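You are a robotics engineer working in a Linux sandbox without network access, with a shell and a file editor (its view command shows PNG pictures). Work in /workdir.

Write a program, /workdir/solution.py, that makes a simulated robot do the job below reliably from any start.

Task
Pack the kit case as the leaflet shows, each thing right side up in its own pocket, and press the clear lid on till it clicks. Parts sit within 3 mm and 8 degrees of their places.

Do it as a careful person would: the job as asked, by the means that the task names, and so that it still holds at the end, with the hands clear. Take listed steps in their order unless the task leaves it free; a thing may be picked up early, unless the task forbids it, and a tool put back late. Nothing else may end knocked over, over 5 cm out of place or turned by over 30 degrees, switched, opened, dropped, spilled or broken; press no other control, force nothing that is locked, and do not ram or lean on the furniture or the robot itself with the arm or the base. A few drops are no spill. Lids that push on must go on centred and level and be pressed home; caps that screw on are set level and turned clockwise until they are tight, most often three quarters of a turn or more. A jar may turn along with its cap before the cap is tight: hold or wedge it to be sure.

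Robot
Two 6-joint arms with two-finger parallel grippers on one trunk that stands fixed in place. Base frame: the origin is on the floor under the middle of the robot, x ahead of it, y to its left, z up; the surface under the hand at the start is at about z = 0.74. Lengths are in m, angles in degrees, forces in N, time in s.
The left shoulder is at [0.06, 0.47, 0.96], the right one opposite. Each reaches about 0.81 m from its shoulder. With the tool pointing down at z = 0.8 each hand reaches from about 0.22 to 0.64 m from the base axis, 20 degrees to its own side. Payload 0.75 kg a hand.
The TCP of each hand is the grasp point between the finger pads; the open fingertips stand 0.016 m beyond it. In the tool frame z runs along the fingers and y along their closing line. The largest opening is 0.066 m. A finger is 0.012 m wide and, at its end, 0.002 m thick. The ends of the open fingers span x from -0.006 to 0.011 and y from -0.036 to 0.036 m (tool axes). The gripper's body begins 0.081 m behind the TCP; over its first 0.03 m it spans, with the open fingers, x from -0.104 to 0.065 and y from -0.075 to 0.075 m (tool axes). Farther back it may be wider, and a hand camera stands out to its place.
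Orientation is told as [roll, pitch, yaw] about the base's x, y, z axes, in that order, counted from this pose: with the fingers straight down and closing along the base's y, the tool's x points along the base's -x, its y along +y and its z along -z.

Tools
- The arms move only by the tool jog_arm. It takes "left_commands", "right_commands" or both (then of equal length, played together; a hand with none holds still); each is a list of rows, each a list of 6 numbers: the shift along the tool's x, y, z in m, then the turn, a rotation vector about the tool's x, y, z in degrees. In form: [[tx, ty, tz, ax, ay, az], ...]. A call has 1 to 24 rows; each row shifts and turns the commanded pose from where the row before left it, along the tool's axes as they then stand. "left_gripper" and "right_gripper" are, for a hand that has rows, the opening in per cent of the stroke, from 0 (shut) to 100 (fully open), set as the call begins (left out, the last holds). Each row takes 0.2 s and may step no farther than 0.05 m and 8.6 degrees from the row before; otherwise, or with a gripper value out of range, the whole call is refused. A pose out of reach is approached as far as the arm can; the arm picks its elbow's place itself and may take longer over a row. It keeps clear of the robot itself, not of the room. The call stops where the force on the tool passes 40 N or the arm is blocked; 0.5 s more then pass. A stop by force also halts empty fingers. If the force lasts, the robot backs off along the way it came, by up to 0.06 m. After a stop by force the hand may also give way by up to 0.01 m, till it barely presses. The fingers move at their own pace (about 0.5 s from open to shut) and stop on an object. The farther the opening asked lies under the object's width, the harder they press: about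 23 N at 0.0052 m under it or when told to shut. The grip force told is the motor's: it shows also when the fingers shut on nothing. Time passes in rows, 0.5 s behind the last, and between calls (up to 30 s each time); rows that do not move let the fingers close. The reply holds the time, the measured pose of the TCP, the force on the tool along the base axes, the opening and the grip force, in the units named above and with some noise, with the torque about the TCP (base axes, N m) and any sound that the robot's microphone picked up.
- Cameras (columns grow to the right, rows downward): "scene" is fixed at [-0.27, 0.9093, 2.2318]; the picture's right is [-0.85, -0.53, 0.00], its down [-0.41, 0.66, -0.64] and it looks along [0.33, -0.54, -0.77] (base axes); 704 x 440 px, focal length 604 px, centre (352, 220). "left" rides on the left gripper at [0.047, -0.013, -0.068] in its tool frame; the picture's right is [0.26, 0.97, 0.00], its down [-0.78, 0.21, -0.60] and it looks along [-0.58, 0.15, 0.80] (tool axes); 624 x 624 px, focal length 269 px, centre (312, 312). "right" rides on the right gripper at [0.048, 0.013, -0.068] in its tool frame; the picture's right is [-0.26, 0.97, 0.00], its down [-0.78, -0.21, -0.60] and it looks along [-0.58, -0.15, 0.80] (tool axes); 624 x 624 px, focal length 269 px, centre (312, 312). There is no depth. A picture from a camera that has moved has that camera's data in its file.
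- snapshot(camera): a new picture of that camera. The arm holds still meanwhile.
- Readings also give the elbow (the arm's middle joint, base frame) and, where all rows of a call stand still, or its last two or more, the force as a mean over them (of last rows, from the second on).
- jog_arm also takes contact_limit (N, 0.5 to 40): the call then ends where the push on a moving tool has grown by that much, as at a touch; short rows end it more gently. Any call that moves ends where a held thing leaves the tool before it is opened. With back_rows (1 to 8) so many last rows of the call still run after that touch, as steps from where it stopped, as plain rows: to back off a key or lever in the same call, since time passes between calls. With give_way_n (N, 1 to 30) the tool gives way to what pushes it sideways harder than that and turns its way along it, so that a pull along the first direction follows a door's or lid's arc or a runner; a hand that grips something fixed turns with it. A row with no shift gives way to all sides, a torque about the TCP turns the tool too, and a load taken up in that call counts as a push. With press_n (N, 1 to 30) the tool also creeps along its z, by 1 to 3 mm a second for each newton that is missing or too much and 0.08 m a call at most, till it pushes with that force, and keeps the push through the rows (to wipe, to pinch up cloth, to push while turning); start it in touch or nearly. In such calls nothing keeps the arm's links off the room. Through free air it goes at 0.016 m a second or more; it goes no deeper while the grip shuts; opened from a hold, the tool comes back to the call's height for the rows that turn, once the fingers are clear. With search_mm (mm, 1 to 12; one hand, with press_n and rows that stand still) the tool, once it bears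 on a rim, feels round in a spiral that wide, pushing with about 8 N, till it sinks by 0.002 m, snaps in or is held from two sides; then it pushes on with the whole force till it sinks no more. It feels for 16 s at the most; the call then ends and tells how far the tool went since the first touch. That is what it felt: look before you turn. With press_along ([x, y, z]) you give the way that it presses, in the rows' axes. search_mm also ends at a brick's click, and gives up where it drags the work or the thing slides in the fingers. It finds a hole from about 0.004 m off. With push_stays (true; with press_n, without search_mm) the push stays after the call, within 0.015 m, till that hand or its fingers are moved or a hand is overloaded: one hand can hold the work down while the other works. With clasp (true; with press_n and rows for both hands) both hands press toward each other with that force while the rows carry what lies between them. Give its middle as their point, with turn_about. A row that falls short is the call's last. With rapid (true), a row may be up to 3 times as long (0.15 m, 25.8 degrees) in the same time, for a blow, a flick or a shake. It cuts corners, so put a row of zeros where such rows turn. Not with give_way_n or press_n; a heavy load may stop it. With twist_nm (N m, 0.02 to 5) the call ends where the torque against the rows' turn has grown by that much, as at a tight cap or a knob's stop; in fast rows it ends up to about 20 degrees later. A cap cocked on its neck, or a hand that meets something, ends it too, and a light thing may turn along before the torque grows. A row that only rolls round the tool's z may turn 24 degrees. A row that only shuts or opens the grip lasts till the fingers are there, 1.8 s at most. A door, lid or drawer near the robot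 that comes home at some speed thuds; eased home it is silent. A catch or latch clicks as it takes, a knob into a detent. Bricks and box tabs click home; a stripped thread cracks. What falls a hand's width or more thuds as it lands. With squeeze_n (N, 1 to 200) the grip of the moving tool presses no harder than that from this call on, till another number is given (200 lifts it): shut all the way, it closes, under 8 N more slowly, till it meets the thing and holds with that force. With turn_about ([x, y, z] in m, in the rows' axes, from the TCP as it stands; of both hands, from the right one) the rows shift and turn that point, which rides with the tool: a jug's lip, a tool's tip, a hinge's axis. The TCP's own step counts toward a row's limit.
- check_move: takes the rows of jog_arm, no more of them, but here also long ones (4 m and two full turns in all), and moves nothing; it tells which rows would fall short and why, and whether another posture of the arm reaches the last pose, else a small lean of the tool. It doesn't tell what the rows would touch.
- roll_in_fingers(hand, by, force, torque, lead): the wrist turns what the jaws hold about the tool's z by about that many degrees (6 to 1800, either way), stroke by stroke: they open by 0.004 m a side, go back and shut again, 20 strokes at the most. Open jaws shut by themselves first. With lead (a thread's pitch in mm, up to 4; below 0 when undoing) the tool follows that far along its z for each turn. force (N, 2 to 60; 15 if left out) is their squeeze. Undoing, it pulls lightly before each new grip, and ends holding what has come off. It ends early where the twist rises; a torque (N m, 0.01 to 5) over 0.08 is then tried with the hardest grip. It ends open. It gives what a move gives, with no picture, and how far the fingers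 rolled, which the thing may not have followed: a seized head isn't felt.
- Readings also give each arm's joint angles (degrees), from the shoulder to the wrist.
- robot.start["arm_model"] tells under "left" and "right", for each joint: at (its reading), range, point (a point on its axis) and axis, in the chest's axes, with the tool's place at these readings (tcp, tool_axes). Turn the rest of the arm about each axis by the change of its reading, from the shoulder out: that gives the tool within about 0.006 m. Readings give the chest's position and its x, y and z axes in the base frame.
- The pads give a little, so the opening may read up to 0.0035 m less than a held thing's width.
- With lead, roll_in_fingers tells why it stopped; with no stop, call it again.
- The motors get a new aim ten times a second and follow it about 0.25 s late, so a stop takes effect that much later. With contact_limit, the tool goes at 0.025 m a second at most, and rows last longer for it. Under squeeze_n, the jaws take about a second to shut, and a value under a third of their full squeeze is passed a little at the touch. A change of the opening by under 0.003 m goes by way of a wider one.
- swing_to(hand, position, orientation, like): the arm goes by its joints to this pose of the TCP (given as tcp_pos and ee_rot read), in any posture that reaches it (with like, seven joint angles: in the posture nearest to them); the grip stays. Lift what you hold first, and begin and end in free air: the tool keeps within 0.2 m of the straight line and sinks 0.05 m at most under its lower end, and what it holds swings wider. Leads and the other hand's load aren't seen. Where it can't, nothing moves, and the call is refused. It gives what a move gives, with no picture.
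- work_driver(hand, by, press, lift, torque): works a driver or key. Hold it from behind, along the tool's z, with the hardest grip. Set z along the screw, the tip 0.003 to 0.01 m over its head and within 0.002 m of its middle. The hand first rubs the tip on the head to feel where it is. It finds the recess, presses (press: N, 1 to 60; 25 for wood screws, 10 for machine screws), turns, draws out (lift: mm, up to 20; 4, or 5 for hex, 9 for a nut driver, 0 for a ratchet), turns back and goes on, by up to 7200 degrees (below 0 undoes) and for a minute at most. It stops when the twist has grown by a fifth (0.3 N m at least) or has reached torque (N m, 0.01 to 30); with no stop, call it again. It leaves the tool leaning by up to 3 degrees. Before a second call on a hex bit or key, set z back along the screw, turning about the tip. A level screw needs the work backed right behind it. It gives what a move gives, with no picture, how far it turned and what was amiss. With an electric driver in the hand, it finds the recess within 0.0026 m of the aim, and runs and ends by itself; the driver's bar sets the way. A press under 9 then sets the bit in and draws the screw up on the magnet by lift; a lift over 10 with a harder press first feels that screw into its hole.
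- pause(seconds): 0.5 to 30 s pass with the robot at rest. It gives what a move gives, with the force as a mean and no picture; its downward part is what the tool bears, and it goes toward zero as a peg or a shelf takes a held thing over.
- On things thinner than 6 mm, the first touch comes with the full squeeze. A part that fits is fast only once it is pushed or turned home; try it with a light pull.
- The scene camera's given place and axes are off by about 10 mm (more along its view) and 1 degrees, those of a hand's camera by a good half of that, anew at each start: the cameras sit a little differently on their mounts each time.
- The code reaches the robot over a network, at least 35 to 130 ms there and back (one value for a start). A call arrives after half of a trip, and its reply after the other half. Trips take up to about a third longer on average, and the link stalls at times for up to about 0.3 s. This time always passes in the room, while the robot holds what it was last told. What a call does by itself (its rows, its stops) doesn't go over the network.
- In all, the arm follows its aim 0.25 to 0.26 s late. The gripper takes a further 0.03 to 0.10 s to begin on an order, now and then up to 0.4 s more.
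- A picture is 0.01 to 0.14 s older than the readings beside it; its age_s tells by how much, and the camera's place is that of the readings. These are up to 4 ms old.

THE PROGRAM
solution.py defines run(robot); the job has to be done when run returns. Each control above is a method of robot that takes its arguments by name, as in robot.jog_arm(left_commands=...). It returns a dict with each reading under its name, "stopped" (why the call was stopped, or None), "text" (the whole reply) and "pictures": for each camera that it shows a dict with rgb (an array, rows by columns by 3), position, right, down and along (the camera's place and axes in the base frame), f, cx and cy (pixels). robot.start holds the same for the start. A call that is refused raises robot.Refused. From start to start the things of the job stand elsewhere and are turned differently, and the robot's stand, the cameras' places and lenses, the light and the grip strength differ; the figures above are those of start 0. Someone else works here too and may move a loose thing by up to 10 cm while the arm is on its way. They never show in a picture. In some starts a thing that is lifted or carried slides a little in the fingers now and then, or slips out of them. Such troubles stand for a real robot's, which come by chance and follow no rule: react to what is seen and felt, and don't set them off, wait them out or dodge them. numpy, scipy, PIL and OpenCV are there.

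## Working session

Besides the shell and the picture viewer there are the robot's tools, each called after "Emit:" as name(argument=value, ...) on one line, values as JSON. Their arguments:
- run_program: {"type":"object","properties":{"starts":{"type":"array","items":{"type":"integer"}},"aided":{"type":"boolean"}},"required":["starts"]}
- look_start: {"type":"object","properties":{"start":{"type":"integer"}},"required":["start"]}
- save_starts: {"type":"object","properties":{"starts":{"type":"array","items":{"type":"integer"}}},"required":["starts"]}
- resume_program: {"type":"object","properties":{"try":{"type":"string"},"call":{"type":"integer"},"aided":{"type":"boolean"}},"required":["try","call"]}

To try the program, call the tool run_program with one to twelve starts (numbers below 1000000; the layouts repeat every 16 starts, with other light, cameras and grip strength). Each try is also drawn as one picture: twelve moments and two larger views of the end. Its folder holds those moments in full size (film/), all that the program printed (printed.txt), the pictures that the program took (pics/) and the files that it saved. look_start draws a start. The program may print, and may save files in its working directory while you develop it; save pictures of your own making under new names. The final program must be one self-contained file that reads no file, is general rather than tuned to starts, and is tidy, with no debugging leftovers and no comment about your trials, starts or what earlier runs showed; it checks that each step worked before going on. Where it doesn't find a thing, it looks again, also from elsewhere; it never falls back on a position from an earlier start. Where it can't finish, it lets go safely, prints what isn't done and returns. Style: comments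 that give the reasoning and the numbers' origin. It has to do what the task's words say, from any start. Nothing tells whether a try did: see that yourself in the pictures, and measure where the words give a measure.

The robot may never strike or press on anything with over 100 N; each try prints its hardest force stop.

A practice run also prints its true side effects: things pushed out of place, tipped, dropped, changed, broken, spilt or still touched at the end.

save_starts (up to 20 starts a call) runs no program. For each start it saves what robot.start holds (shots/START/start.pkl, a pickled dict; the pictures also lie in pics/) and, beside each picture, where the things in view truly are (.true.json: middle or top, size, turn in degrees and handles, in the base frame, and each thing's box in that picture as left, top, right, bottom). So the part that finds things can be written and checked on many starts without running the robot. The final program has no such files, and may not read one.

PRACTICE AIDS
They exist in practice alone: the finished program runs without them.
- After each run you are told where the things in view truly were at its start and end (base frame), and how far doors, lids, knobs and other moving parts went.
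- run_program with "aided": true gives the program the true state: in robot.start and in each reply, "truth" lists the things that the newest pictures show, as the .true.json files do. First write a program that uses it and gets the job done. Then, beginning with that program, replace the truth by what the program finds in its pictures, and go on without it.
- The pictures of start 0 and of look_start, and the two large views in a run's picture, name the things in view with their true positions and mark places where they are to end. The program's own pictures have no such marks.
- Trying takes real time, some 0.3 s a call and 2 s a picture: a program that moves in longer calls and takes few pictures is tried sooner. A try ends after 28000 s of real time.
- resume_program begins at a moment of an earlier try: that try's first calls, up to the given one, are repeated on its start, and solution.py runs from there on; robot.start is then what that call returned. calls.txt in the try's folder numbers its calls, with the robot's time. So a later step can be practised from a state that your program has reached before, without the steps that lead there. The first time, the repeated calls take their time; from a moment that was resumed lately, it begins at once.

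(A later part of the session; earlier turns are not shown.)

View /tmp/a.png

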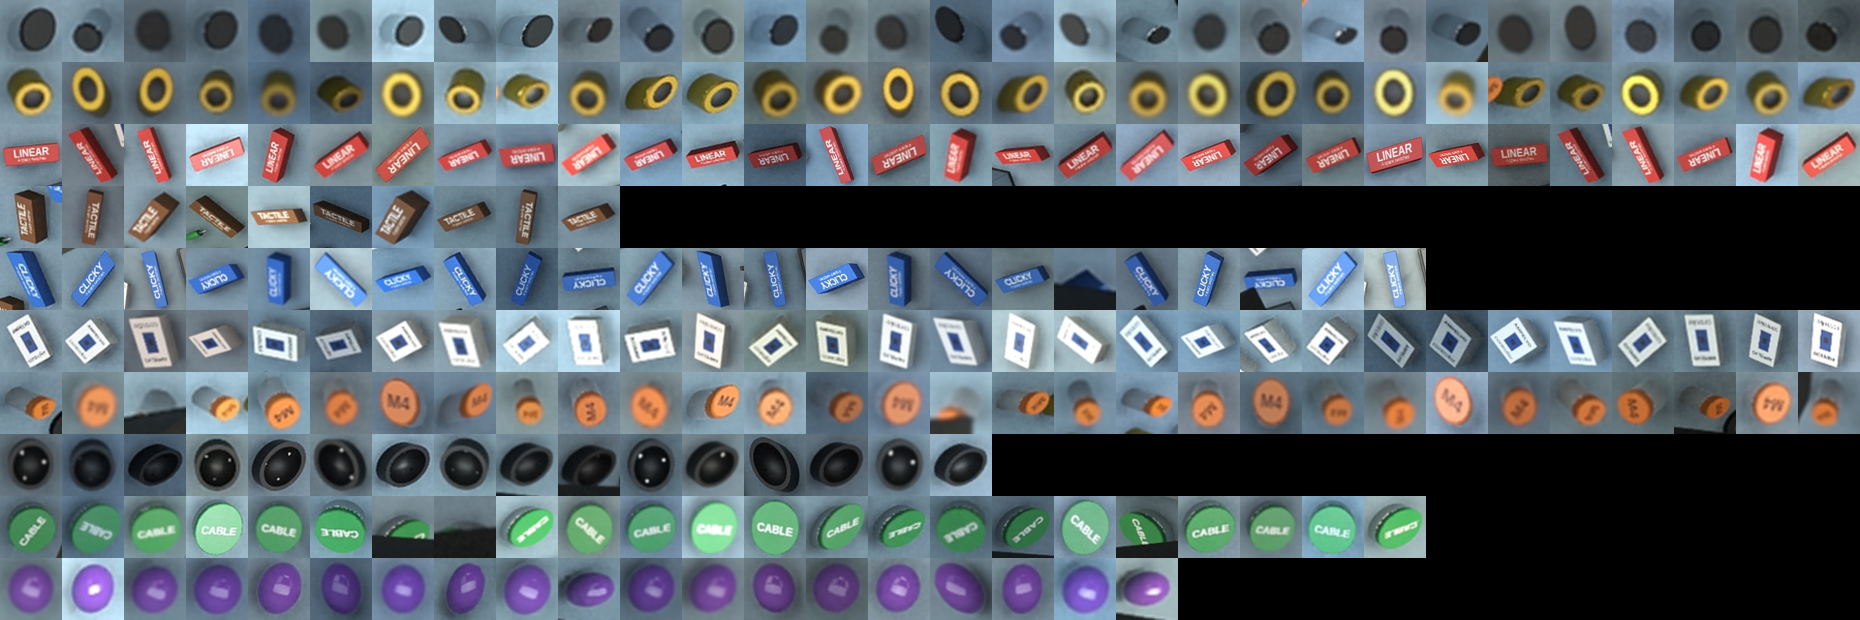

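```bash
cd /workdir; ls -la . dev runs; cat dev/kin.py; cat dev/arm.py; cat dev/mk.sh
```

```text
.:
total 36
drwxr-xr-x  7 agent agent 4096 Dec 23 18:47 .
drwxr-xr-x 22 root  root  4096 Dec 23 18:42 ..
drwxr-xr-x  2 agent agent 4096 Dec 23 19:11 dev
drwxr-xr-x  2 agent agent 4096 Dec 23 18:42 pics
drwxr-xr-x  7 agent agent 4096 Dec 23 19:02 runs
drwxr-xr-x 38 agent agent 4096 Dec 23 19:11 shots
-rw-r--r--  1 agent agent 4378 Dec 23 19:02 solution.py
drwxr-xr-x  3 agent agent 4096 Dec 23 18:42 start0

dev:
total 80
drwxr-xr-x 2 agent agent 4096 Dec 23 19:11 .
drwxr-xr-x 7 agent agent 4096 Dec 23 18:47 ..
-rw-r--r-- 1 agent agent 1438 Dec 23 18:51 arm.py
-rw-r--r-- 1 agent agent 2130 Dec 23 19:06 cal0.py
-rw-r--r-- 1 agent agent 1437 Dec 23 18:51 e2.py
-rw-r--r-- 1 agent agent  728 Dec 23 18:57 e3.py
-rw-r--r-- 1 agent agent 1257 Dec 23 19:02 e4.py
-rw-r--r-- 1 agent agent 2062 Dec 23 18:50 kin.py
-rw-r--r-- 1 agent agent   83 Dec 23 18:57 mk.sh
-rw-r--r-- 1 agent agent  353 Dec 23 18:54 sheet.py
-rw-r--r-- 1 agent agent  799 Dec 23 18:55 t1.py
-rw-r--r-- 1 agent agent 4946 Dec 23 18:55 t2.py
-rw-r--r-- 1 agent agent 1096 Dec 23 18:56 t3.py
-rw-r--r-- 1 agent agent 1899 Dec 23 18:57 t4.py
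-rw-r--r-- 1 agent agent  499 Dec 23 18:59 t5.py
-rw-r--r-- 1 agent agent 1099 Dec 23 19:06 t6.py
-rw-r--r-- 1 agent agent 1575 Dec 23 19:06 t7.py
-rw-r--r-- 1 agent agent 1436 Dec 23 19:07 t8.py
-rw-r--r-- 1 agent agent 1145 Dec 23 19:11 t9.py

runs:
total 28
drwxr-xr-x 7 agent agent 4096 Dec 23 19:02 .
drwxr-xr-x 7 agent agent 4096 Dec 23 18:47 ..
drwxr-xr-x 4 agent agent 4096 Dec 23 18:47 002_start0
drwxr-xr-x 4 agent agent 4096 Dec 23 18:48 003_start0
drwxr-xr-x 4 agent agent 4096 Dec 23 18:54 004_start0
drwxr-xr-x 4 agent agent 4096 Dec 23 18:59 005_start0
drwxr-xr-x 4 agent agent 4096 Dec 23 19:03 006_start0
import numpy as np
from scipy.spatial.transform import Rotation as Rot
np.set_printoptions(precision=4,suppress=True,linewidth=200)
R0=np.diag([-1.,1,-1])
def rot(rpy): return Rot.from_euler('xyz',rpy,degrees=True).as_matrix()@R0
def Rx(a): c,s=np.cos(a),np.sin(a); return np.array([[1,0,0],[0,c,-s],[0,s,c]])
def Ry(a): c,s=np.cos(a),np.sin(a); return np.array([[c,0,s],[0,1,0],[-s,0,c]])
def Rz(a): c,s=np.cos(a),np.sin(a); return np.array([[c,-s,0],[s,c,0],[0,0,1]])
SH={'left':np.array([.06,.47,.96]),'right':np.array([.06,-.47,.96])}
def canon(h,q):
    q=np.radians(np.array(q,float)[[0,1,3,4,5,6]])
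    return q*np.array([-1,1,1,-1,1,-1]) if h=='left' else q
def fk(h,q,frames=False):
    R=Rz(q[0]);p=SH[h].copy();ax=[np.array([0,0,1.])];pt=[p]
    ax.append(R[:,1]);pt.append(p);R=R@Ry(q[1]);p=p+R@[.06,0,.3]
    ax.append(R[:,1]);pt.append(p);R=R@Ry(q[2]);p=p+R@[0,0,.3]
    ax.append(R[:,2]);pt.append(p);R=R@Rz(q[3])
    ax.append(R[:,1]);pt.append(p);R=R@Ry(q[4]);p=p+R@[0,0,.2]
    ax.append(R[:,2]);pt.append(p);R=R@Rz(q[5])
    return (p,R,np.array(ax),np.array(pt)) if frames else (p,R)
def ik(h,p,R):
    w=p-R[:,2]*.2-SH[h];a=np.arctan2(w[1],w[0]);r=np.hypot(w[0],w[1]);d=np.hypot(r,w[2]);L=np.hypot(.06,.3)
    if d>=L+.3 or d<.05: return None
    up=np.arctan2(r,w[2])-np.arccos((L*L+d*d-.09)/(2*L*d))
    fo=np.arctan2(r-L*np.sin(up),w[2]-L*np.cos(up))
    q2=up-np.arctan2(.06,.3)
    M=(Rz(a)@Ry(fo)).T@R
    return np.array([a,q2,fo-q2,np.arctan2(M[1,2],M[0,2]),np.arccos(M[2,2]),np.arctan2(M[2,1],-M[2,0])])
def ok(q):
    if q is None: return False
    d=np.degrees(q); return -100<d[1]<67 and 6<d[2]<174 and abs(d[3])<170 and 8<d[4]<122 and abs(d[5])<172
if __name__=='__main__':
    import pickle
    for t,o,l in pickle.load(open('runs/003_start0/log.pkl','rb')):
        for h in ['left','right']:
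            q=canon(h,l[h+'_joint angles']);p,R=fk(h,q)
            print(h,(p-l[h+'_tcp_pos'])*1000,np.degrees(Rot.from_matrix(R@rot(l[h+'_ee_rot']).T).as_rotvec()),np.degrees(ik(h,np.array(l[h+'_tcp_pos']),rot(l[h+'_ee_rot']))-q))
import pickle,time
LOG=[]
class A:
    def __init__(s,robot,h):
        s.r=robot;s.h=h;s.last=robot.start
        s.p=np.array(robot.start[h+'_tcp_pos']);s.R=rot(robot.start[h+'_ee_rot'])
    def go(s,p,R,grip=None,hold=2,step=0.04,quiet=False,**k):
        p=np.array(p,float)
        rv=Rot.from_matrix(s.R.T@R).as_rotvec()
        n=int(max(1,np.ceil(np.linalg.norm(p-s.p)/step),np.ceil(np.degrees(np.linalg.norm(rv))/8)))
        rows=[];Rc=s.R
        for i in range(n):
            rows.append(list(Rc.T@(p-s.p)/n)+list(np.degrees(rv/n)))
            Rc=Rc@Rot.from_rotvec(rv/n).as_matrix()
            if not ok(ik(s.h,s.p+(p-s.p)*(i+1)/n,Rc)): print('UNREACH',p); return None
        rows+=[[0]*6]*hold
        while rows:
            a={s.h+'_commands':rows[:24]};rows=rows[24:]
            if grip is not None:a[s.h+'_gripper']=grip
            o=s.r.jog_arm(**a,**k)
        s.p=p;s.R=R;s.last=o
        e=np.degrees(Rot.from_matrix(rot(o[s.h+'_ee_rot'])@R.T).as_rotvec())
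        if not quiet: print(s.h,'t',o['time'],'cmd',p,'err mm',(np.array(o[s.h+'_tcp_pos'])-p)*1000,'rot',e.round(1),'F',o[s.h+'_force'],o['stopped'],[k for k in o if 'reach' in k or 'sound' in k])
        return o
    def snap(s,tag):
        o=s.r.snapshot(camera=s.h)
        LOG.append(dict(tag=tag,h=s.h,pic=o['pictures'][s.h],truth=o.get('truth'),rd={k:v for k,v in s.last.items() if k not in('truth','pictures')},cmd=(s.p,s.R)))
        return o
cd /workdir; (sed '/^if __name__/,$d' dev/kin.py; cat dev/arm.py $1) > solution.py
```

```bash
cd /workdir; cat dev/t2.py; cat dev/cal0.py; cat dev/t4.py
```

```text
import sys;sys.path.insert(0,'dev')
from kin import *
import pickle,cv2
from scipy.optimize import least_squares
from scipy.ndimage import map_coordinates
L=pickle.load(open('runs/004_start0/log.pkl','rb'))
C=[l for l in L if l['tag']=='cal']
# model in mm, case frame x along long side, y toward boxes
P=[('c',-109,-60,17.5),('c',-83,-60,17.5),('c',-57,-60,17.5),('c',-30,-60,17.5),('c',1,-60,24),('c',33,-60,24),('c',65,-60,20.5),('c',101,-60,30),
('c',-104,-1,35),('c',-55,-1,45),('c',2,-1,51),('r',58,-1,28,42),('r',101,-1,28,42),('r',-85,59,74,22),('r',0,59,74,22),('r',85,59,74,22)]
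def pts(P):
    X=[];N=[];I=[]
    for i,p in enumerate(P):
        if p[0]=='c':
            a=np.linspace(0,2*np.pi,32,endpoint=False);n=np.c_[np.cos(a),np.sin(a)];X.append(np.array(p[1:3])+n*p[3]/2);N.append(n)
        else:
            t=np.linspace(-.8,.8,8);o=np.ones(8)
            u=np.r_[np.c_[o,t],np.c_[-o,t],np.c_[t,o],np.c_[t,-o]];n=np.r_[np.c_[o,0*o],np.c_[-o,0*o],np.c_[0*o,o],np.c_[0*o,-o]]
            X.append(np.array(p[1:3])+u*np.array(p[3:5])/2);N.append(n)
        I.append(np.full(32,i))
    z=lambda a:np.c_[np.vstack(a),np.zeros(32*len(P))]
    return z(X)/1000,z(N),np.concatenate(I)
def proj(X,pose,intr):
    Y=X@Rot.from_rotvec(pose[:3]).as_matrix().T+pose[3:];u=Y[:,:2]/Y[:,2:]
    return u*(1+intr[3]*(u**2).sum(1,keepdims=True))*intr[0]+intr[1:3]
def edges(g,X,N,pose,intr,rng):
    u=proj(X,pose,intr);T=np.cross([0,0,1],N);t=proj(X+T*1e-4,pose,intr)-u;t/=np.linalg.norm(t,axis=1)[:,None];n=np.c_[t[:,1],-t[:,0]]
    n*=np.sign((n*(proj(X+N*1e-4,pose,intr)-u)).sum(1))[:,None]
    s=np.arange(-rng-2,rng+2.01,.25);S=u[:,None]+n[:,None]*s[None,:,None]
    v=sum(map_coordinates(g,[S[...,1]+k*t[:,1:2],S[...,0]+k*t[:,0:1]],order=1,cval=0) for k in(-1,0,1))/3
    d=v[:,8:]-v[:,:-8];d=d[:,4:-4];k=d.argmax(1);a=np.arange(len(k));kk=np.clip(k,1,d.shape[1]-2)
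    lo=v[a,np.clip(k+8-8,0,len(s)-1)];hi=v[a,np.clip(k+8+8,0,len(s)-1)];mid=(lo+hi)/2
    off=np.zeros(len(k))
    for i in a:
        seg=v[i,k[i]+4:k[i]+13];off[i]=np.interp(mid[i],np.maximum.accumulate(seg),s[k[i]+4:k[i]+13])
    good=(hi>1.35*lo)&(hi>60)&(k==kk)&(S.min((1,2))>1)&(S.max((1,2))<622)&(lo>10)
    return u+n*off[:,None],n,good
intr=np.array([269.1,311.5,311.5,0]);Rk=Rz(-np.pi/2);ck=np.array([.418,-.07,.762])
X,N,I=pts(P);poses=[]
M=np.zeros((300,400),np.float32);cv2.rectangle(M,(72,66),(328,234),1,-1)
for p in P:
    if p[0]=='c':cv2.circle(M,(200+p[1],150-p[2]),int(p[3]/2),-1.5,-1)
    else:cv2.rectangle(M,(200+p[1]-p[3]//2,150-p[2]-p[4]//2),(200+p[1]+p[3]//2,150-p[2]+p[4]//2),-1.5,-1)
for l in C:
    pic=l['pic'];Rc=np.array([pic['right'],pic['down'],pic['along']]);Rc=Rot.from_matrix(Rc).as_matrix()
    g=l['g']=cv2.cvtColor(pic['rgb'],cv2.COLOR_RGB2GRAY).astype(np.float32)
    best=None
    gx=cv2.GaussianBlur(g,(0,0),2)
    for a in np.arange(-6,7,1.5):
      for sc in (-.012,-.006,0,.006):
        G=np.array(np.meshgrid(np.arange(-24,25,2.),np.arange(-24,25,2.),[sc*1000])).reshape(3,-1).T/1000
        R=Rc@Rk@Rz(np.radians(a));t=Rc@(ck-pic['position'])+G@R.T
        sco=0
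        for sg in(1,-1):
            Y=((X+sg*N*.003)[::4]@R.T)[None]+t[:,None];u=Y[...,:2]/Y[...,2:]*269.1+311.5
            sco=sco+sg*map_coordinates(gx,[u[...,1],u[...,0]],order=0,mode='nearest')
        sco=np.clip(sco,-10,40).sum(1);k=sco.argmax()
        if best is None or sco[k]>best[0]:best=(sco[k],np.r_[Rot.from_matrix(R).as_rotvec(),t[k]])
    pose=best[1]
    for rng in(8,6,4,3,2):
        e,n,good=edges(g,X,N,pose,intr,rng)
        pose=least_squares(lambda p:((proj(X[good],p,intr)-e[good])*n[good]).sum(1),pose,loss='cauchy',f_scale=rng/3,x_scale=.01).x
    poses.append(pose)
def unpack(v):
    Q=[];k=0
    for p in P:Q.append((p[0],*v[k:k+len(p)-1]));k+=len(p)-1
    return Q
v=np.array([x for p in P for x in p[1:]],float);v0=v.copy();poses=np.array(poses)
for it in range(5):
    X,N,I=pts(unpack(v));E=[edges(l['g'],X,N,p,intr,3 if it<2 else 2) for l,p in zip(C,poses)]
    def res1(X,p,intr,E):e,n,g=E;return ((proj(X[g],p,intr)-e[g])*n[g]).sum(1)
    nv=len(v);n=nv+4+6*len(C);H=np.zeros((n,n));b=np.zeros(n);rms=[]
    Xd=[pts(unpack(v+np.eye(nv)[k]*1e-3))[0] for k in range(nv)]
    for j,(p,e) in enumerate(zip(poses,E)):
        r=res1(X,p,intr,e);w=1/(1+(r/.4)**2)
        J=np.array([(res1(x,p,intr,e)-r)/1e-3 for x in Xd]+[(res1(X,p,intr+np.eye(4)[k]*1e-4,e)-r)/1e-4 for k in range(4)]+[(res1(X,p+np.eye(6)[k]*1e-6,intr,e)-r)/1e-6 for k in range(6)]).T
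        ix=np.r_[np.arange(nv+4),nv+4+6*j+np.arange(6)];H[np.ix_(ix,ix)]+=J.T@(J*w[:,None]);b[ix]+=J.T@(w*r);rms.append((len(r),np.median(np.abs(r)).round(2)))
    H[np.arange(nv),np.arange(nv)]+=.01;b[:nv]+=.01*(v-v0)
    d=-np.linalg.solve(H,b);v+=d[:nv];intr+=d[nv:nv+4];poses+=d[nv+4:].reshape(-1,6)
    print(intr)
print([(a,float(b)) for a,b in rms])
for p in unpack(v):print(p[0],np.array(p[1:]).round(2))
pickle.dump((poses,v,intr,rms),open('/tmp/ba.pkl','wb'))
import sys;sys.path.insert(0,'dev')
from kin import *
import pickle,cv2
rv=lambda R:Rot.from_matrix(R).as_rotvec()
ex=lambda v:Rot.from_rotvec(v).as_matrix()
from scipy.optimize import least_squares
import os
def tcam(h,q,cp,Rc,th,M):
    p0,R0_=fk(h,q);p1,R1=fk(h,q+th[:6]);B=ex(th[9:12])
    c=M[0]
    P=cp+(p1+R1@(c+th[12:15]))-(p0+R0_@c);R=R1@ex(th[15:18])@R0_.T@Rc
    return SH[h]+th[6:9]+B@(P-SH[h]),B@R
if os.path.exists('/tmp/th.pkl'): TH,MM=pickle.load(open('/tmp/th.pkl','rb'))
else:
    D=pickle.load(open('/tmp/D.pkl','rb'));TH={};MM={}
    ck=np.array([.418,-.07,.762])
    for h in SH:
        S=[d for d in D if d['h']==h and d['n']>260]
        MM[h]=(np.mean([d['Rt'].T@(d['cp']-d['p']) for d in S],0),Rot.from_matrix([d['Rt'].T@d['Rc'] for d in S]).mean().as_matrix())
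        def f(th):
            o=[]
            for d in S:
                P,R=tcam(h,d['q'],d['cp'],d['Rc'],th,MM[h]);o+=[(P-ck-(d['cw']-ck)*1.0015)/.00015,rv(R@d['Rw'].T)/.0004]
            return np.r_[np.concatenate(o),th/np.r_[[.03]*6,[.005]*3,[.01]*3,[.006]*3,[.008]*3]]
        r=least_squares(f,np.zeros(18),x_scale=.01);TH[h]=r.x;print(h,r.fun.std(),r.x*np.r_[[57.3]*6,[1e3]*3,[57.3]*3,[1e3]*3,[57.3]*3],MM[h])
    pickle.dump((TH,MM),open('/tmp/th.pkl','wb'))
def cam(l):
    h=l['h'];pic=l['pic'];Rc=Rot.from_matrix(np.array([pic['right'],pic['down'],pic['along']]).T).as_matrix()
    return tcam(h,canon(h,l['rd'][h+'_joint angles']),pic['position'],Rc,TH[h],MM[h])
def mount(h): return MM[h][0]+TH[h][12:15],ex(TH[h][15:])@MM[h][1]
K=np.array([[269.1,0,311.5],[0,269.1,311.5],[0,0,1]])
def rect(rgb,cm,o,ex_,ey,w,h,res):
    P,R=cm;o,ex_,ey=map(np.array,(o,ex_,ey))
    H=K@R.T@np.c_[ex_*res,ey*res,o-ex_*res*w/2-ey*res*h/2-P]
    return cv2.warpPerspective(rgb,H,(w,h),flags=cv2.WARP_INVERSE_MAP|cv2.INTER_CUBIC)
def grid(im,res,step):
    im=im.copy();h,w=im.shape[:2];s=step/res
    for k in range(-40,41):
        x=int(round(w/2+k*s));y=int(round(h/2+k*s));c=(255,0,0) if k==0 else (255,255,0)
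        if 0<=x<w: im[::4,x]=c
        if 0<=y<h: im[y,::4]=c
    return im
gam=lambda a,g=.5:(255*(a/255.)**g).astype('uint8')
import sys;sys.path.insert(0,'dev')
from kin import *
import pickle
from scipy.optimize import least_squares
D=pickle.load(open('/tmp/D.pkl','rb'))
rv=lambda R:Rot.from_matrix(R).as_rotvec()
ex=lambda v:Rot.from_rotvec(v).as_matrix()
def grav(h,q):
    p,R,ax,pt=fk(h,q,True)
    ms=[(1,.8,(pt[1]+pt[2])/2),(2,.8,(pt[2]+pt[3])/2),(4,.3,pt[4]+R[:,2]*.04),(5,.7,pt[4]+R[:,2]*.1)]
    return np.array([sum(ax[j]@np.cross(c-pt[j],[0,0,-9.8*m]) for k,m,c in ms if k>=j) for j in range(6)])
for d in D:d['g']=grav(d['h'],d['q']);d['f']=fk(d['h'],d['q'])
names=dict(off=6,sag=6,back=6,cam=6,base=6,gain=6,sc=1,lnk=6)
def model(d,P):
    h=d['h'];q=d['q']
    dq=P['off']+P['sag']*d['g']+P['back']*np.tanh(d['g']*20)+P['gain']*(q-[0,.5,1.3,0,1,0])
    p1,R1,ax,pt=fk(h,q+dq,True);p0,R0_=d['f']
    p1=p1+(pt[2]-pt[1])*P['lnk'][0]+(pt[3]-pt[2])*P['lnk'][1]+ax[1]*P['lnk'][2]
    c=d['Rt'].T@(d['cp']-d['p']);Rc=d['Rt'].T@d['Rc']
    cp=d['cp']+(p1+R1@(c+P['cam'][:3]))-(p0+R0_@c);Rw=R1@ex(P['cam'][3:])@R0_.T@d['Rc']
    ck=np.array([.418,-.07,.762]);B=ex(P['base'][3:])
    return np.r_[((ck+B@(cp-ck)*(1+P['sc'])+P['base'][:3])-d['cw'])*1000,np.degrees(rv(B@Rw@d['Rw'].T))*3]
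for use in [['off','cam'],['off','cam','sag'],['off','cam','sag','sc','base'],['off','cam','sag','sc','base','back'],['off','cam','sag','sc','base','gain']]:
  for h in ['left','right']:
    S=[d for d in D if d['h']==h and d['n']>260]
    def un(x):
        P={k:np.zeros(n) for k,n in names.items()};i=0
        for k in use:P[k]=x[i:i+names[k]];i+=names[k]
        return P
    r=least_squares(lambda x:np.r_[np.concatenate([model(d,un(x)) for d in S]),x*10],np.zeros(sum(names[k] for k in use)),x_scale=.01)
    e=r.fun[:6*len(S)].reshape(-1,6);print(h,use,'rms',e.std(0)/[1,1,1,3,3,3]);P=un(r.x)
    for k in use:print('    ',k,(P[k]*(np.array([1000]*3+[57.3]*3) if k in('cam','base') else 57.3 if k!='sc' else 1)).round(3))
```

View /workdir/start0/pics/000_scene.png

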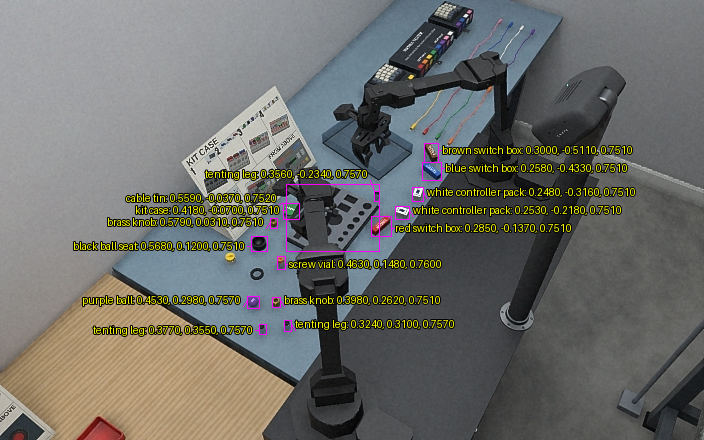

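```bash
cd /workdir; ls shots/0 shots/0/pics; python -c "
import json,glob
for f in sorted(glob.glob('shots/0/pics/*.true.json')):
    d=json.load(open(f));print(f)
    for t in (d if isinstance(d,list) else d.get('things',d)): print('  ',t)
" | cut -c1-260 | head -50; cat runs/006_start0/printed.txt | head -40
```

```text
shots/0:
pics
start.pkl

shots/0/pics:
000_left.json
000_left.png
000_left.true.json
000_right.json
000_right.png
000_right.true.json
000_scene.json
000_scene.png
000_scene.true.json
shots/0/pics/000_left.true.json
   {'name': 'kit case', 'centre': [0.418, -0.07, 0.751], 'size': [0.268, 0.178, 0.022], 'yaw': -90.0, 'tilt': 0, 'foot_top_z': [0.74, 0.762], 'box': [0, 85, 244, 301]}
   {'name': 'red switch box', 'centre': [0.285, -0.137, 0.751], 'size': [0.072, 0.02, 0.023], 'yaw': 79.0, 'tilt': 0, 'foot_top_z': [0.74, 0.763], 'box': [0, 7, 63, 67]}
   {'name': 'brown switch box', 'centre': [0.3, -0.511, 0.751], 'size': [0.072, 0.02, 0.023], 'yaw': 139.0, 'tilt': 0, 'foot_top_z': [0.74, 0.763]}
   {'name': 'blue switch box', 'centre': [0.258, -0.433, 0.751], 'size': [0.072, 0.02, 0.023], 'yaw': -18.0, 'tilt': 0, 'foot_top_z': [0.74, 0.763]}
   {'name': 'white controller pack', 'centre': [0.253, -0.218, 0.751], 'size': [0.026, 0.04, 0.023], 'yaw': 99.0, 'tilt': 0, 'foot_top_z': [0.74, 0.763]}
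   {'name': 'white controller pack', 'centre': [0.248, -0.316, 0.751], 'size': [0.026, 0.04, 0.023], 'yaw': 14.0, 'tilt': 0, 'foot_top_z': [0.74, 0.763]}
   {'name': 'purple ball', 'centre': [0.453, 0.298, 0.757], 'size': [0.034, 0.034, 0.034], 'yaw': 108.0, 'tilt': 0, 'foot_top_z': [0.74, 0.774], 'box': [391, 294, 412, 319]}
   {'name': 'black ball seat', 'centre': [0.568, 0.12, 0.751], 'size': [0.044, 0.044, 0.022], 'yaw': -10.0, 'tilt': 0, 'foot_top_z': [0.74, 0.762], 'box': [247, 325, 278, 356]}
   {'name': 'cable tin', 'centre': [0.559, -0.037, 0.752], 'size': [0.05, 0.05, 0.024], 'yaw': 7.0, 'tilt': 0, 'foot_top_z': [0.74, 0.764], 'box': [165, 313, 176, 331]}
   {'name': 'tenting leg', 'centre': [0.356, -0.234, 0.757], 'size': [0.016, 0.016, 0.034], 'yaw': -35.0, 'tilt': 0, 'foot_top_z': [0.74, 0.774]}
   {'name': 'tenting leg', 'centre': [0.264, 0.192, 0.757], 'size': [0.016, 0.016, 0.034], 'yaw': 30.0, 'tilt': 0, 'foot_top_z': [0.74, 0.774], 'box': [374, 106, 399, 128]}
   {'name': 'tenting leg', 'centre': [0.377, 0.355, 0.757], 'size': [0.016, 0.016, 0.034], 'yaw': 27.0, 'tilt': 0, 'foot_top_z': [0.74, 0.774], 'box': [460, 255, 486, 278]}
   {'name': 'tenting leg', 'centre': [0.324, 0.31, 0.757], 'size': [0.016, 0.016, 0.034], 'yaw': -21.0, 'tilt': 0, 'foot_top_z': [0.74, 0.774], 'box': [450, 204, 478, 226]}
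   {'name': 'brass knob', 'centre': [0.579, 0.031, 0.751], 'size': [0.022, 0.022, 0.022], 'yaw': 140.0, 'tilt': 0, 'foot_top_z': [0.74, 0.762], 'box': [193, 325, 212, 345]}
   {'name': 'brass knob', 'centre': [0.398, 0.262, 0.751], 'size': [0.022, 0.022, 0.022], 'yaw': -60.0, 'tilt': 0, 'foot_top_z': [0.74, 0.762], 'box': [385, 251, 407, 273]}
   {'name': 'screw vial', 'centre': [0.463, 0.148, 0.76], 'size': [0.019, 0.019, 0.04], 'yaw': 14.0, 'tilt': 0, 'foot_top_z': [0.74, 0.78], 'box': [286, 276, 303, 304]}
shots/0/pics/000_right.true.json
   {'name': 'kit case', 'centre': [0.418, -0.07, 0.751], 'size': [0.268, 0.178, 0.022], 'yaw': -90.0, 'tilt': 0, 'foot_top_z': [0.74, 0.762], 'box': [255, 134, 479, 314]}
   {'name': 'red switch box', 'centre': [0.285, -0.137, 0.751], 'size': [0.072, 0.02, 0.023], 'yaw': 79.0, 'tilt': 0, 'foot_top_z': [0.74, 0.763], 'box': [261, 131, 328, 159]}
   {'name': 'brown switch box', 'centre': [0.3, -0.511, 0.751], 'size': [0.072, 0.02, 0.023], 'yaw': 139.0, 'tilt': 0, 'foot_top_z': [0.74, 0.763], 'box': [13, 213, 49, 271]}
   {'name': 'blue switch box', 'centre': [0.258, -0.433, 0.751], 'size': [0.072, 0.02, 0.023], 'yaw': -18.0, 'tilt': 0, 'foot_top_z': [0.74, 0.763], 'box': [25, 160, 84, 227]}
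   {'name': 'white controller pack', 'centre': [0.253, -0.218, 0.751], 'size': [0.026, 0.04, 0.023], 'yaw': 99.0, 'tilt': 0, 'foot_top_z': [0.74, 0.763], 'box': [192, 108, 238, 160]}
   {'name': 'white controller pack', 'centre': [0.248, -0.316, 0.751], 'size': [0.026, 0.04, 0.023], 'yaw': 14.0, 'tilt': 0, 'foot_top_z': [0.74, 0.763], 'box': [110, 135, 162, 178]}
   {'name': 'purple ball', 'centre': [0.453, 0.298, 0.757], 'size': [0.034, 0.034, 0.034], 'yaw': 108.0, 'tilt': 0, 'foot_top_z': [0.74, 0.774]}
   {'name': 'black ball seat', 'centre': [0.568, 0.12, 0.751], 'size': [0.044, 0.044, 0.022], 'yaw': -10.0, 'tilt': 0, 'foot_top_z': [0.74, 0.762]}
   {'name': 'cable tin', 'centre': [0.559, -0.037, 0.752], 'size': [0.05, 0.05, 0.024], 'yaw': 7.0, 'tilt': 0, 'foot_top_z': [0.74, 0.764], 'box': [386, 299, 419, 331]}
   {'name': 'tenting leg', 'centre': [0.356, -0.234, 0.757], 'size': [0.016, 0.016, 0.034], 'yaw': -35.0, 'tilt': 0, 'foot_top_z': [0.74, 0.774], 'box': [231, 220, 249, 240]}
   {'name': 'tenting leg', 'centre': [0.264, 0.192, 0.757], 'size': [0.016, 0.016, 0.034], 'yaw': 30.0, 'tilt': 0, 'foot_top_z': [0.74, 0.774], 'box': [608, 1, 624, 25]}
   {'name': 'tenting leg', 'centre': [0.377, 0.355, 0.757], 'size': [0.016, 0.016, 0.034], 'yaw': 27.0, 'tilt': 0, 'foot_top_z': [0.74, 0.774]}
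   {'name': 'tenting leg', 'centre': [0.324, 0.31, 0.757], 'size': [0.016, 0.016, 0.034], 'yaw': -21.0, 'tilt': 0, 'foot_top_z': [0.74, 0.774]}
   {'name': 'brass knob', 'centre': [0.579, 0.031, 0.751], 'size': [0.022, 0.022, 0.022], 'yaw': 140.0, 'tilt': 0, 'foot_top_z': [0.74, 0.762]}
   {'name': 'brass knob', 'centre': [0.398, 0.262, 0.751], 'size': [0.022, 0.022, 0.022], 'yaw': -60.0, 'tilt': 0, 'foot_top_z': [0.74, 0.762]}
   {'name': 'screw vial', 'centre': [0.463, 0.148, 0.76], 'size': [0.019, 0.019, 0.04], 'yaw': 14.0, 'tilt': 0, 'foot_top_z': [0.74, 0.78], 'box': [523, 220, 559, 243]}
shots/0/pics/000_scene.true.json
   {'name': 'kit case', 'centre': [0.418, -0.07, 0.751], 'size': [0.268, 0.178, 0.022], 'yaw': -90.0, 'tilt': 0, 'foot_top_z': [0.74, 0.762], 'box': [286, 184, 379, 251]}
   {'name': 'red switch box', 'centre': [0.285, -0.137, 0.751], 'size': [0.072, 0.02, 0.023], 'yaw': 79.0, 'tilt': 0, 'foot_top_z': [0.74, 0.763], 'box': [371, 216, 391, 236]}
   {'name': 'brown switch box', 'centre': [0.3, -0.511, 0.751], 'size': [0.072, 0.02, 0.023], 'yaw': 139.0, 'tilt': 0, 'foot_top_z': [0.74, 0.763], 'box': [424, 143, 438, 162]}
   {'name': 'blue switch box', 'centre': [0.258, -0.433, 0.751], 'size': [0.072, 0.02, 0.023], 'yaw': -18.0, 'tilt': 0, 'foot_top_z': [0.74, 0.763], 'box': [422, 162, 441, 180]}
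   {'name': 'white controller pack', 'centre': [0.253, -0.218, 0.751], 'size': [0.026, 0.04, 0.023], 'yaw': 99.0, 'tilt': 0, 'foot_top_z': [0.74, 0.763], 'box': [395, 206, 409, 219]}
   {'name': 'white controller pack', 'centre': [0.248, -0.316, 0.751], 'size': [0.026, 0.04, 0.023], 'yaw': 14.0, 'tilt': 0, 'foot_top_z': [0.74, 0.763], 'box': [412, 187, 423, 201]}
   {'name': 'purple ball', 'centre': [0.453, 0.298, 0.757], 'size': [0.034, 0.034, 0.034], 'yaw': 108.0, 'tilt': 0, 'foot_top_z': [0.74, 0.774], 'box': [247, 296, 259, 308]}
   {'name': 'black ball seat', 'centre': [0.568, 0.12, 0.751], 'size': [0.044, 0.044, 0.022], 'yaw': -10.0, 'tilt': 0, 'foot_top_z': [0.74, 0.762], 'box': [251, 236, 267, 251]}
   {'name': 'cable tin', 'centre': [0.559, -0.037, 0.752], 'size': [0.05, 0.05, 0.024], 'yaw': 7.0, 'tilt': 0, 'foot_top_z': [0.74, 0.764], 'box': [283, 203, 299, 219]}
   {'name': 'tenting leg', 'centre': [0.356, -0.234, 0.757], 'size': [0.016, 0.016, 0.034], 'yaw': -35.0, 'tilt': 0, 'foot_top_z': [0.74, 0.774], 'box': [374, 191, 379, 201]}
   {'name': 'tenting leg', 'centre': [0.264, 0.192, 0.757], 'size': [0.016, 0.016, 0.034], 'yaw': 30.0, 'tilt': 0, 'foot_top_z': [0.74, 0.774]}
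   {'name': 'tenting leg', 'centre': [0.377, 0.355, 0.757], 'size': [0.016, 0.016, 0.034], 'yaw': 27.0, 'tilt': 0, 'foot_top_z': [0.74, 0.774], 'box': [259, 324, 266, 334]}
   {'name': 'tenting leg', 'centre': [0.324, 0.31, 0.757], 'size': [0.016, 0.016, 0.034], 'yaw': -21.0, 'tilt': 0, 'foot_top_z': [0.74, 0.774], 'box': [284, 320, 291, 331]}
   {'name': 'brass knob', 'centre': [0.579, 0.031, 0.751], 'size': [0.022, 0.022, 0.022], 'yaw': 140.0, 'tilt': 0, 'foot_top_z': [0.74, 0.762], 'box': [270, 218, 277, 228]}
   {'name': 'brass knob', 'centre': [0.398, 0.262, 0.751], 'size': [0.022, 0.022, 0.022], 'yaw': -60.0, 'tilt': 0, 'foot_top_z': [0.74, 0.762], 'box': [272, 297, 280, 307]}
right t 1.8 cmd [ 0.36 -0.06  0.93] err mm [-1.4 -3.9  4.7] rot [-0.1  0.   0. ] F [-12.3, -18.1, -3.1] None []
left t 4.9 cmd [0.36 0.2  0.97] err mm [ 0.4 -2.3 -4.8] rot [-0.   0.6  0.1] F [12.2, -9.4, 0.2] None []
right t 6.7 cmd [ 0.36 -0.06  0.93] err mm [-0.8 -2.7  4.6] rot [ 0.  -0.1  0.1] F [-12.3, -15.8, -1.9] None []
right t 10.1 cmd [ 0.36 -0.06  0.93] err mm [ 0.3 -0.8  2.7] rot [ 0.1 -0.2 -0.4] F [-11.1, -14.9, -3.8] None []
left t 11.9 cmd [0.36 0.2  0.97] err mm [ 1.  -1.4  0. ] rot [-0.2  0.   0. ] F [8.8, -5.1, 0.0] None []
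right t 15.3 cmd [ 0.36 -0.06  0.93] err mm [ 0.6 -0.4  2.6] rot [ 0.1 -0.3  0.1] F [1.1, 0.8, 3.3] None []
right t 18.7 cmd [ 0.36 -0.06  0.93] err mm [ 0.5 -0.3  2.2] rot [ 0.1 -0.2  0.2] F [5.2, 5.6, 4.0] None []
right t 22.9 cmd [ 0.36 -0.06  0.93] err mm [ 0.4 -0.1  2.1] rot [ 0.2 -0.2  0. ] F [-0.8, -1.7, 1.8] None []
left t 26.3 cmd [0.3  0.35 1.  ] err mm [-3.2  0.4  0.6] rot [-0.8 -0.5 -0.3] F [-11.4, 3.8, -6.4] None []
right t 28.1 cmd [ 0.34 -0.07  0.81] err mm [2.2 4.4 6.7] rot [ 0.7 -0.6 -0.4] F [1.1, 5.1, 5.6] None []
UNREACH [ 0.34 -0.17  0.81]
right t 31.2 cmd [ 0.4  -0.2   0.82] err mm [-2.9  1.5  0. ] rot [ 0.2  0.3 -0.2] F [-9.8, -4.5, 0.5] None []
right t 34.4 cmd [ 0.42 -0.1   0.8 ] err mm [ 0.3 -1.1  3.9] rot [ 0.3 -0.1  0.1] F [-13.0, -14.3, 1.7] None []
right t 35.8 cmd [ 0.42 -0.03  0.8 ] err mm [ 0.4 -1.6  3.7] rot [ 0.  -0.2  0.1] F [-14.7, -21.8, 1.2] None []
right t 37.4 cmd [ 0.48 -0.1   0.8 ] err mm [ -4.8  -1.6 -18.1] rot [-1.3  1.4 -0. ] F [17.7, 19.1, -6.5] None []
right t 39.4 cmd [ 0.38 -0.12  0.8 ] err mm [ -0.5  -2.1 -11.5] rot [-1.   0.9 -0.4] F [11.4, 13.6, -5.9] None []
right t 41.6 cmd [ 0.38 -0.2   0.9 ] err mm [ -3.4  -0.4 -13.6] rot [-0.9  1.1  0.3] F [-1.5, -0.2, -9.1] None []
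right t 43.5 cmd [ 0.38 -0.36  0.88] err mm [-1.1  3.7 -4.6] rot [ 0.2  1.1 -0. ] F [14.5, 6.5, -2.2] None []
right t 45.3 cmd [ 0.36 -0.36  0.83] err mm [ 2.   1.1 -0.8] rot [ 0.4  0.3 -0.1] F [9.8, 4.8, -1.8] None []
right t 47.2 cmd [ 0.5  -0.39  0.86] err mm [-3.7  3.5  1.3] rot [ 0.7 -0.2  0.1] F [-17.4, -3.2, -0.6] None []
right t 49.0 cmd [ 0.5  -0.39  0.9 ] err mm [-0.8  2.3  1.3] rot [ 0.5 -0.1 -0.2] F [-24.3, -3.2, -2.8] None []
right t 52.4 cmd [ 0.5  -0.28  0.86] err mm [ -1.9   0.6 -11. ] rot [ 0.3  1.5 -0.1] F [19.2, 7.2, -2.3] None []
right t 54.4 cmd [ 0.42 -0.27  0.85] err mm [-0.1  1.4 -9.6] rot [-0.5  1.1 -0.2] F [13.4, 10.6, -4.6] None []
right t 59.2 cmd [ 0.5  -0.45  0.87] err mm [-3.3  4.3 -0.8] rot [ 0.8  0.1 -0.1] F [-16.7, -0.4, -0.4] None []
right t 61.8 cmd [ 0.56 -0.39  0.88] err mm [-1.   0.9  0.5] rot [0.9 0.  0.1] F [-30.7, -6.8, -2.0] None []
right t 64.4 cmd [ 0.55 -0.39  0.95] err mm [ -0.1   1.4 -17.4] rot [0.5 2.2 0.6] F [34.1, 2.9, 4.1] None []
```

```bash
cd /workdir; cat dev/sheet.py; python - <<'E'
import pickle,numpy as np,cv2
L=pickle.load(open('runs/004_start0/log.pkl','rb'))
print([(i,l['tag'],l['h']) for i,l in enumerate(L) if l['tag']!='cal'])
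L6=pickle.load(open('runs/006_start0/log.pkl','rb'))
print([(i,l['tag'],l['h']) for i,l in enumerate(L6)])
ims=[L6[i]['pic']['rgb'] for i in (len(L6)-1,len(L6)-8)]+[l['pic']['rgb'] for l in L if l['tag']=='parts'][:1]+[l['pic']['rgb'] for l in L6 if l['tag']=='low'][:1]
cv2.imwrite('/tmp/a.png',np.vstack([np.hstack(ims[:2]),np.hstack(ims[2:])])[...,::-1])
E
```

```text
import pickle,sys
from PIL import Image
def sheet(ims,out,cols=3,scale=1,flip=True):
    s=int(624*scale)
    W=Image.new('RGB',(s*cols,s*((len(ims)+cols-1)//cols)))
    for k,im in enumerate(ims):
        im=Image.fromarray(im)
        if flip: im=im.rotate(180)
        W.paste(im.resize((s,s),Image.LANCZOS),((k%cols)*s,(k//cols)*s))
    W.save(out)
[(0, 'leaf', 'right'), (1, 'leaf', 'right'), (2, 'leaf', 'right'), (3, 'leaf', 'right'), (4, 'leaf', 'right'), (5, 'fing', 'right'), (6, 'fing', 'right'), (7, 'fing', 'right'), (8, 'fing', 'right'), (9, 'fing', 'right'), (38, 'lid', 'right'), (39, 'lid', 'right'), (40, 'lid', 'right'), (41, 'lid', 'right'), (42, 'fing', 'left'), (43, 'fing', 'left'), (44, 'fing', 'left'), (45, 'fing', 'left'), (46, 'fing', 'left'), (75, 'parts', 'left'), (76, 'parts', 'left'), (77, 'parts', 'left'), (78, 'parts', 'left')]
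[(0, 'grip', 'left'), (1, 'grip', 'left'), (2, 'grip', 'left'), (3, 'grip', 'left'), (4, 'grip', 'left'), (5, 'grip', 'left'), (6, 'grip', 'left'), (7, 'low', 'right'), (8, 'low', 'right'), (9, 'low', 'right'), (10, 'low', 'right'), (11, 'low', 'right'), (12, 'low', 'right'), (13, 'lid', 'right'), (14, 'lid', 'right'), (15, 'lid', 'right'), (16, 'lid', 'right'), (17, 'lid', 'right'), (18, 'lid', 'right'), (19, 'lid', 'right'), (20, 'lid', 'right'), (21, 'lid', 'right')]
```

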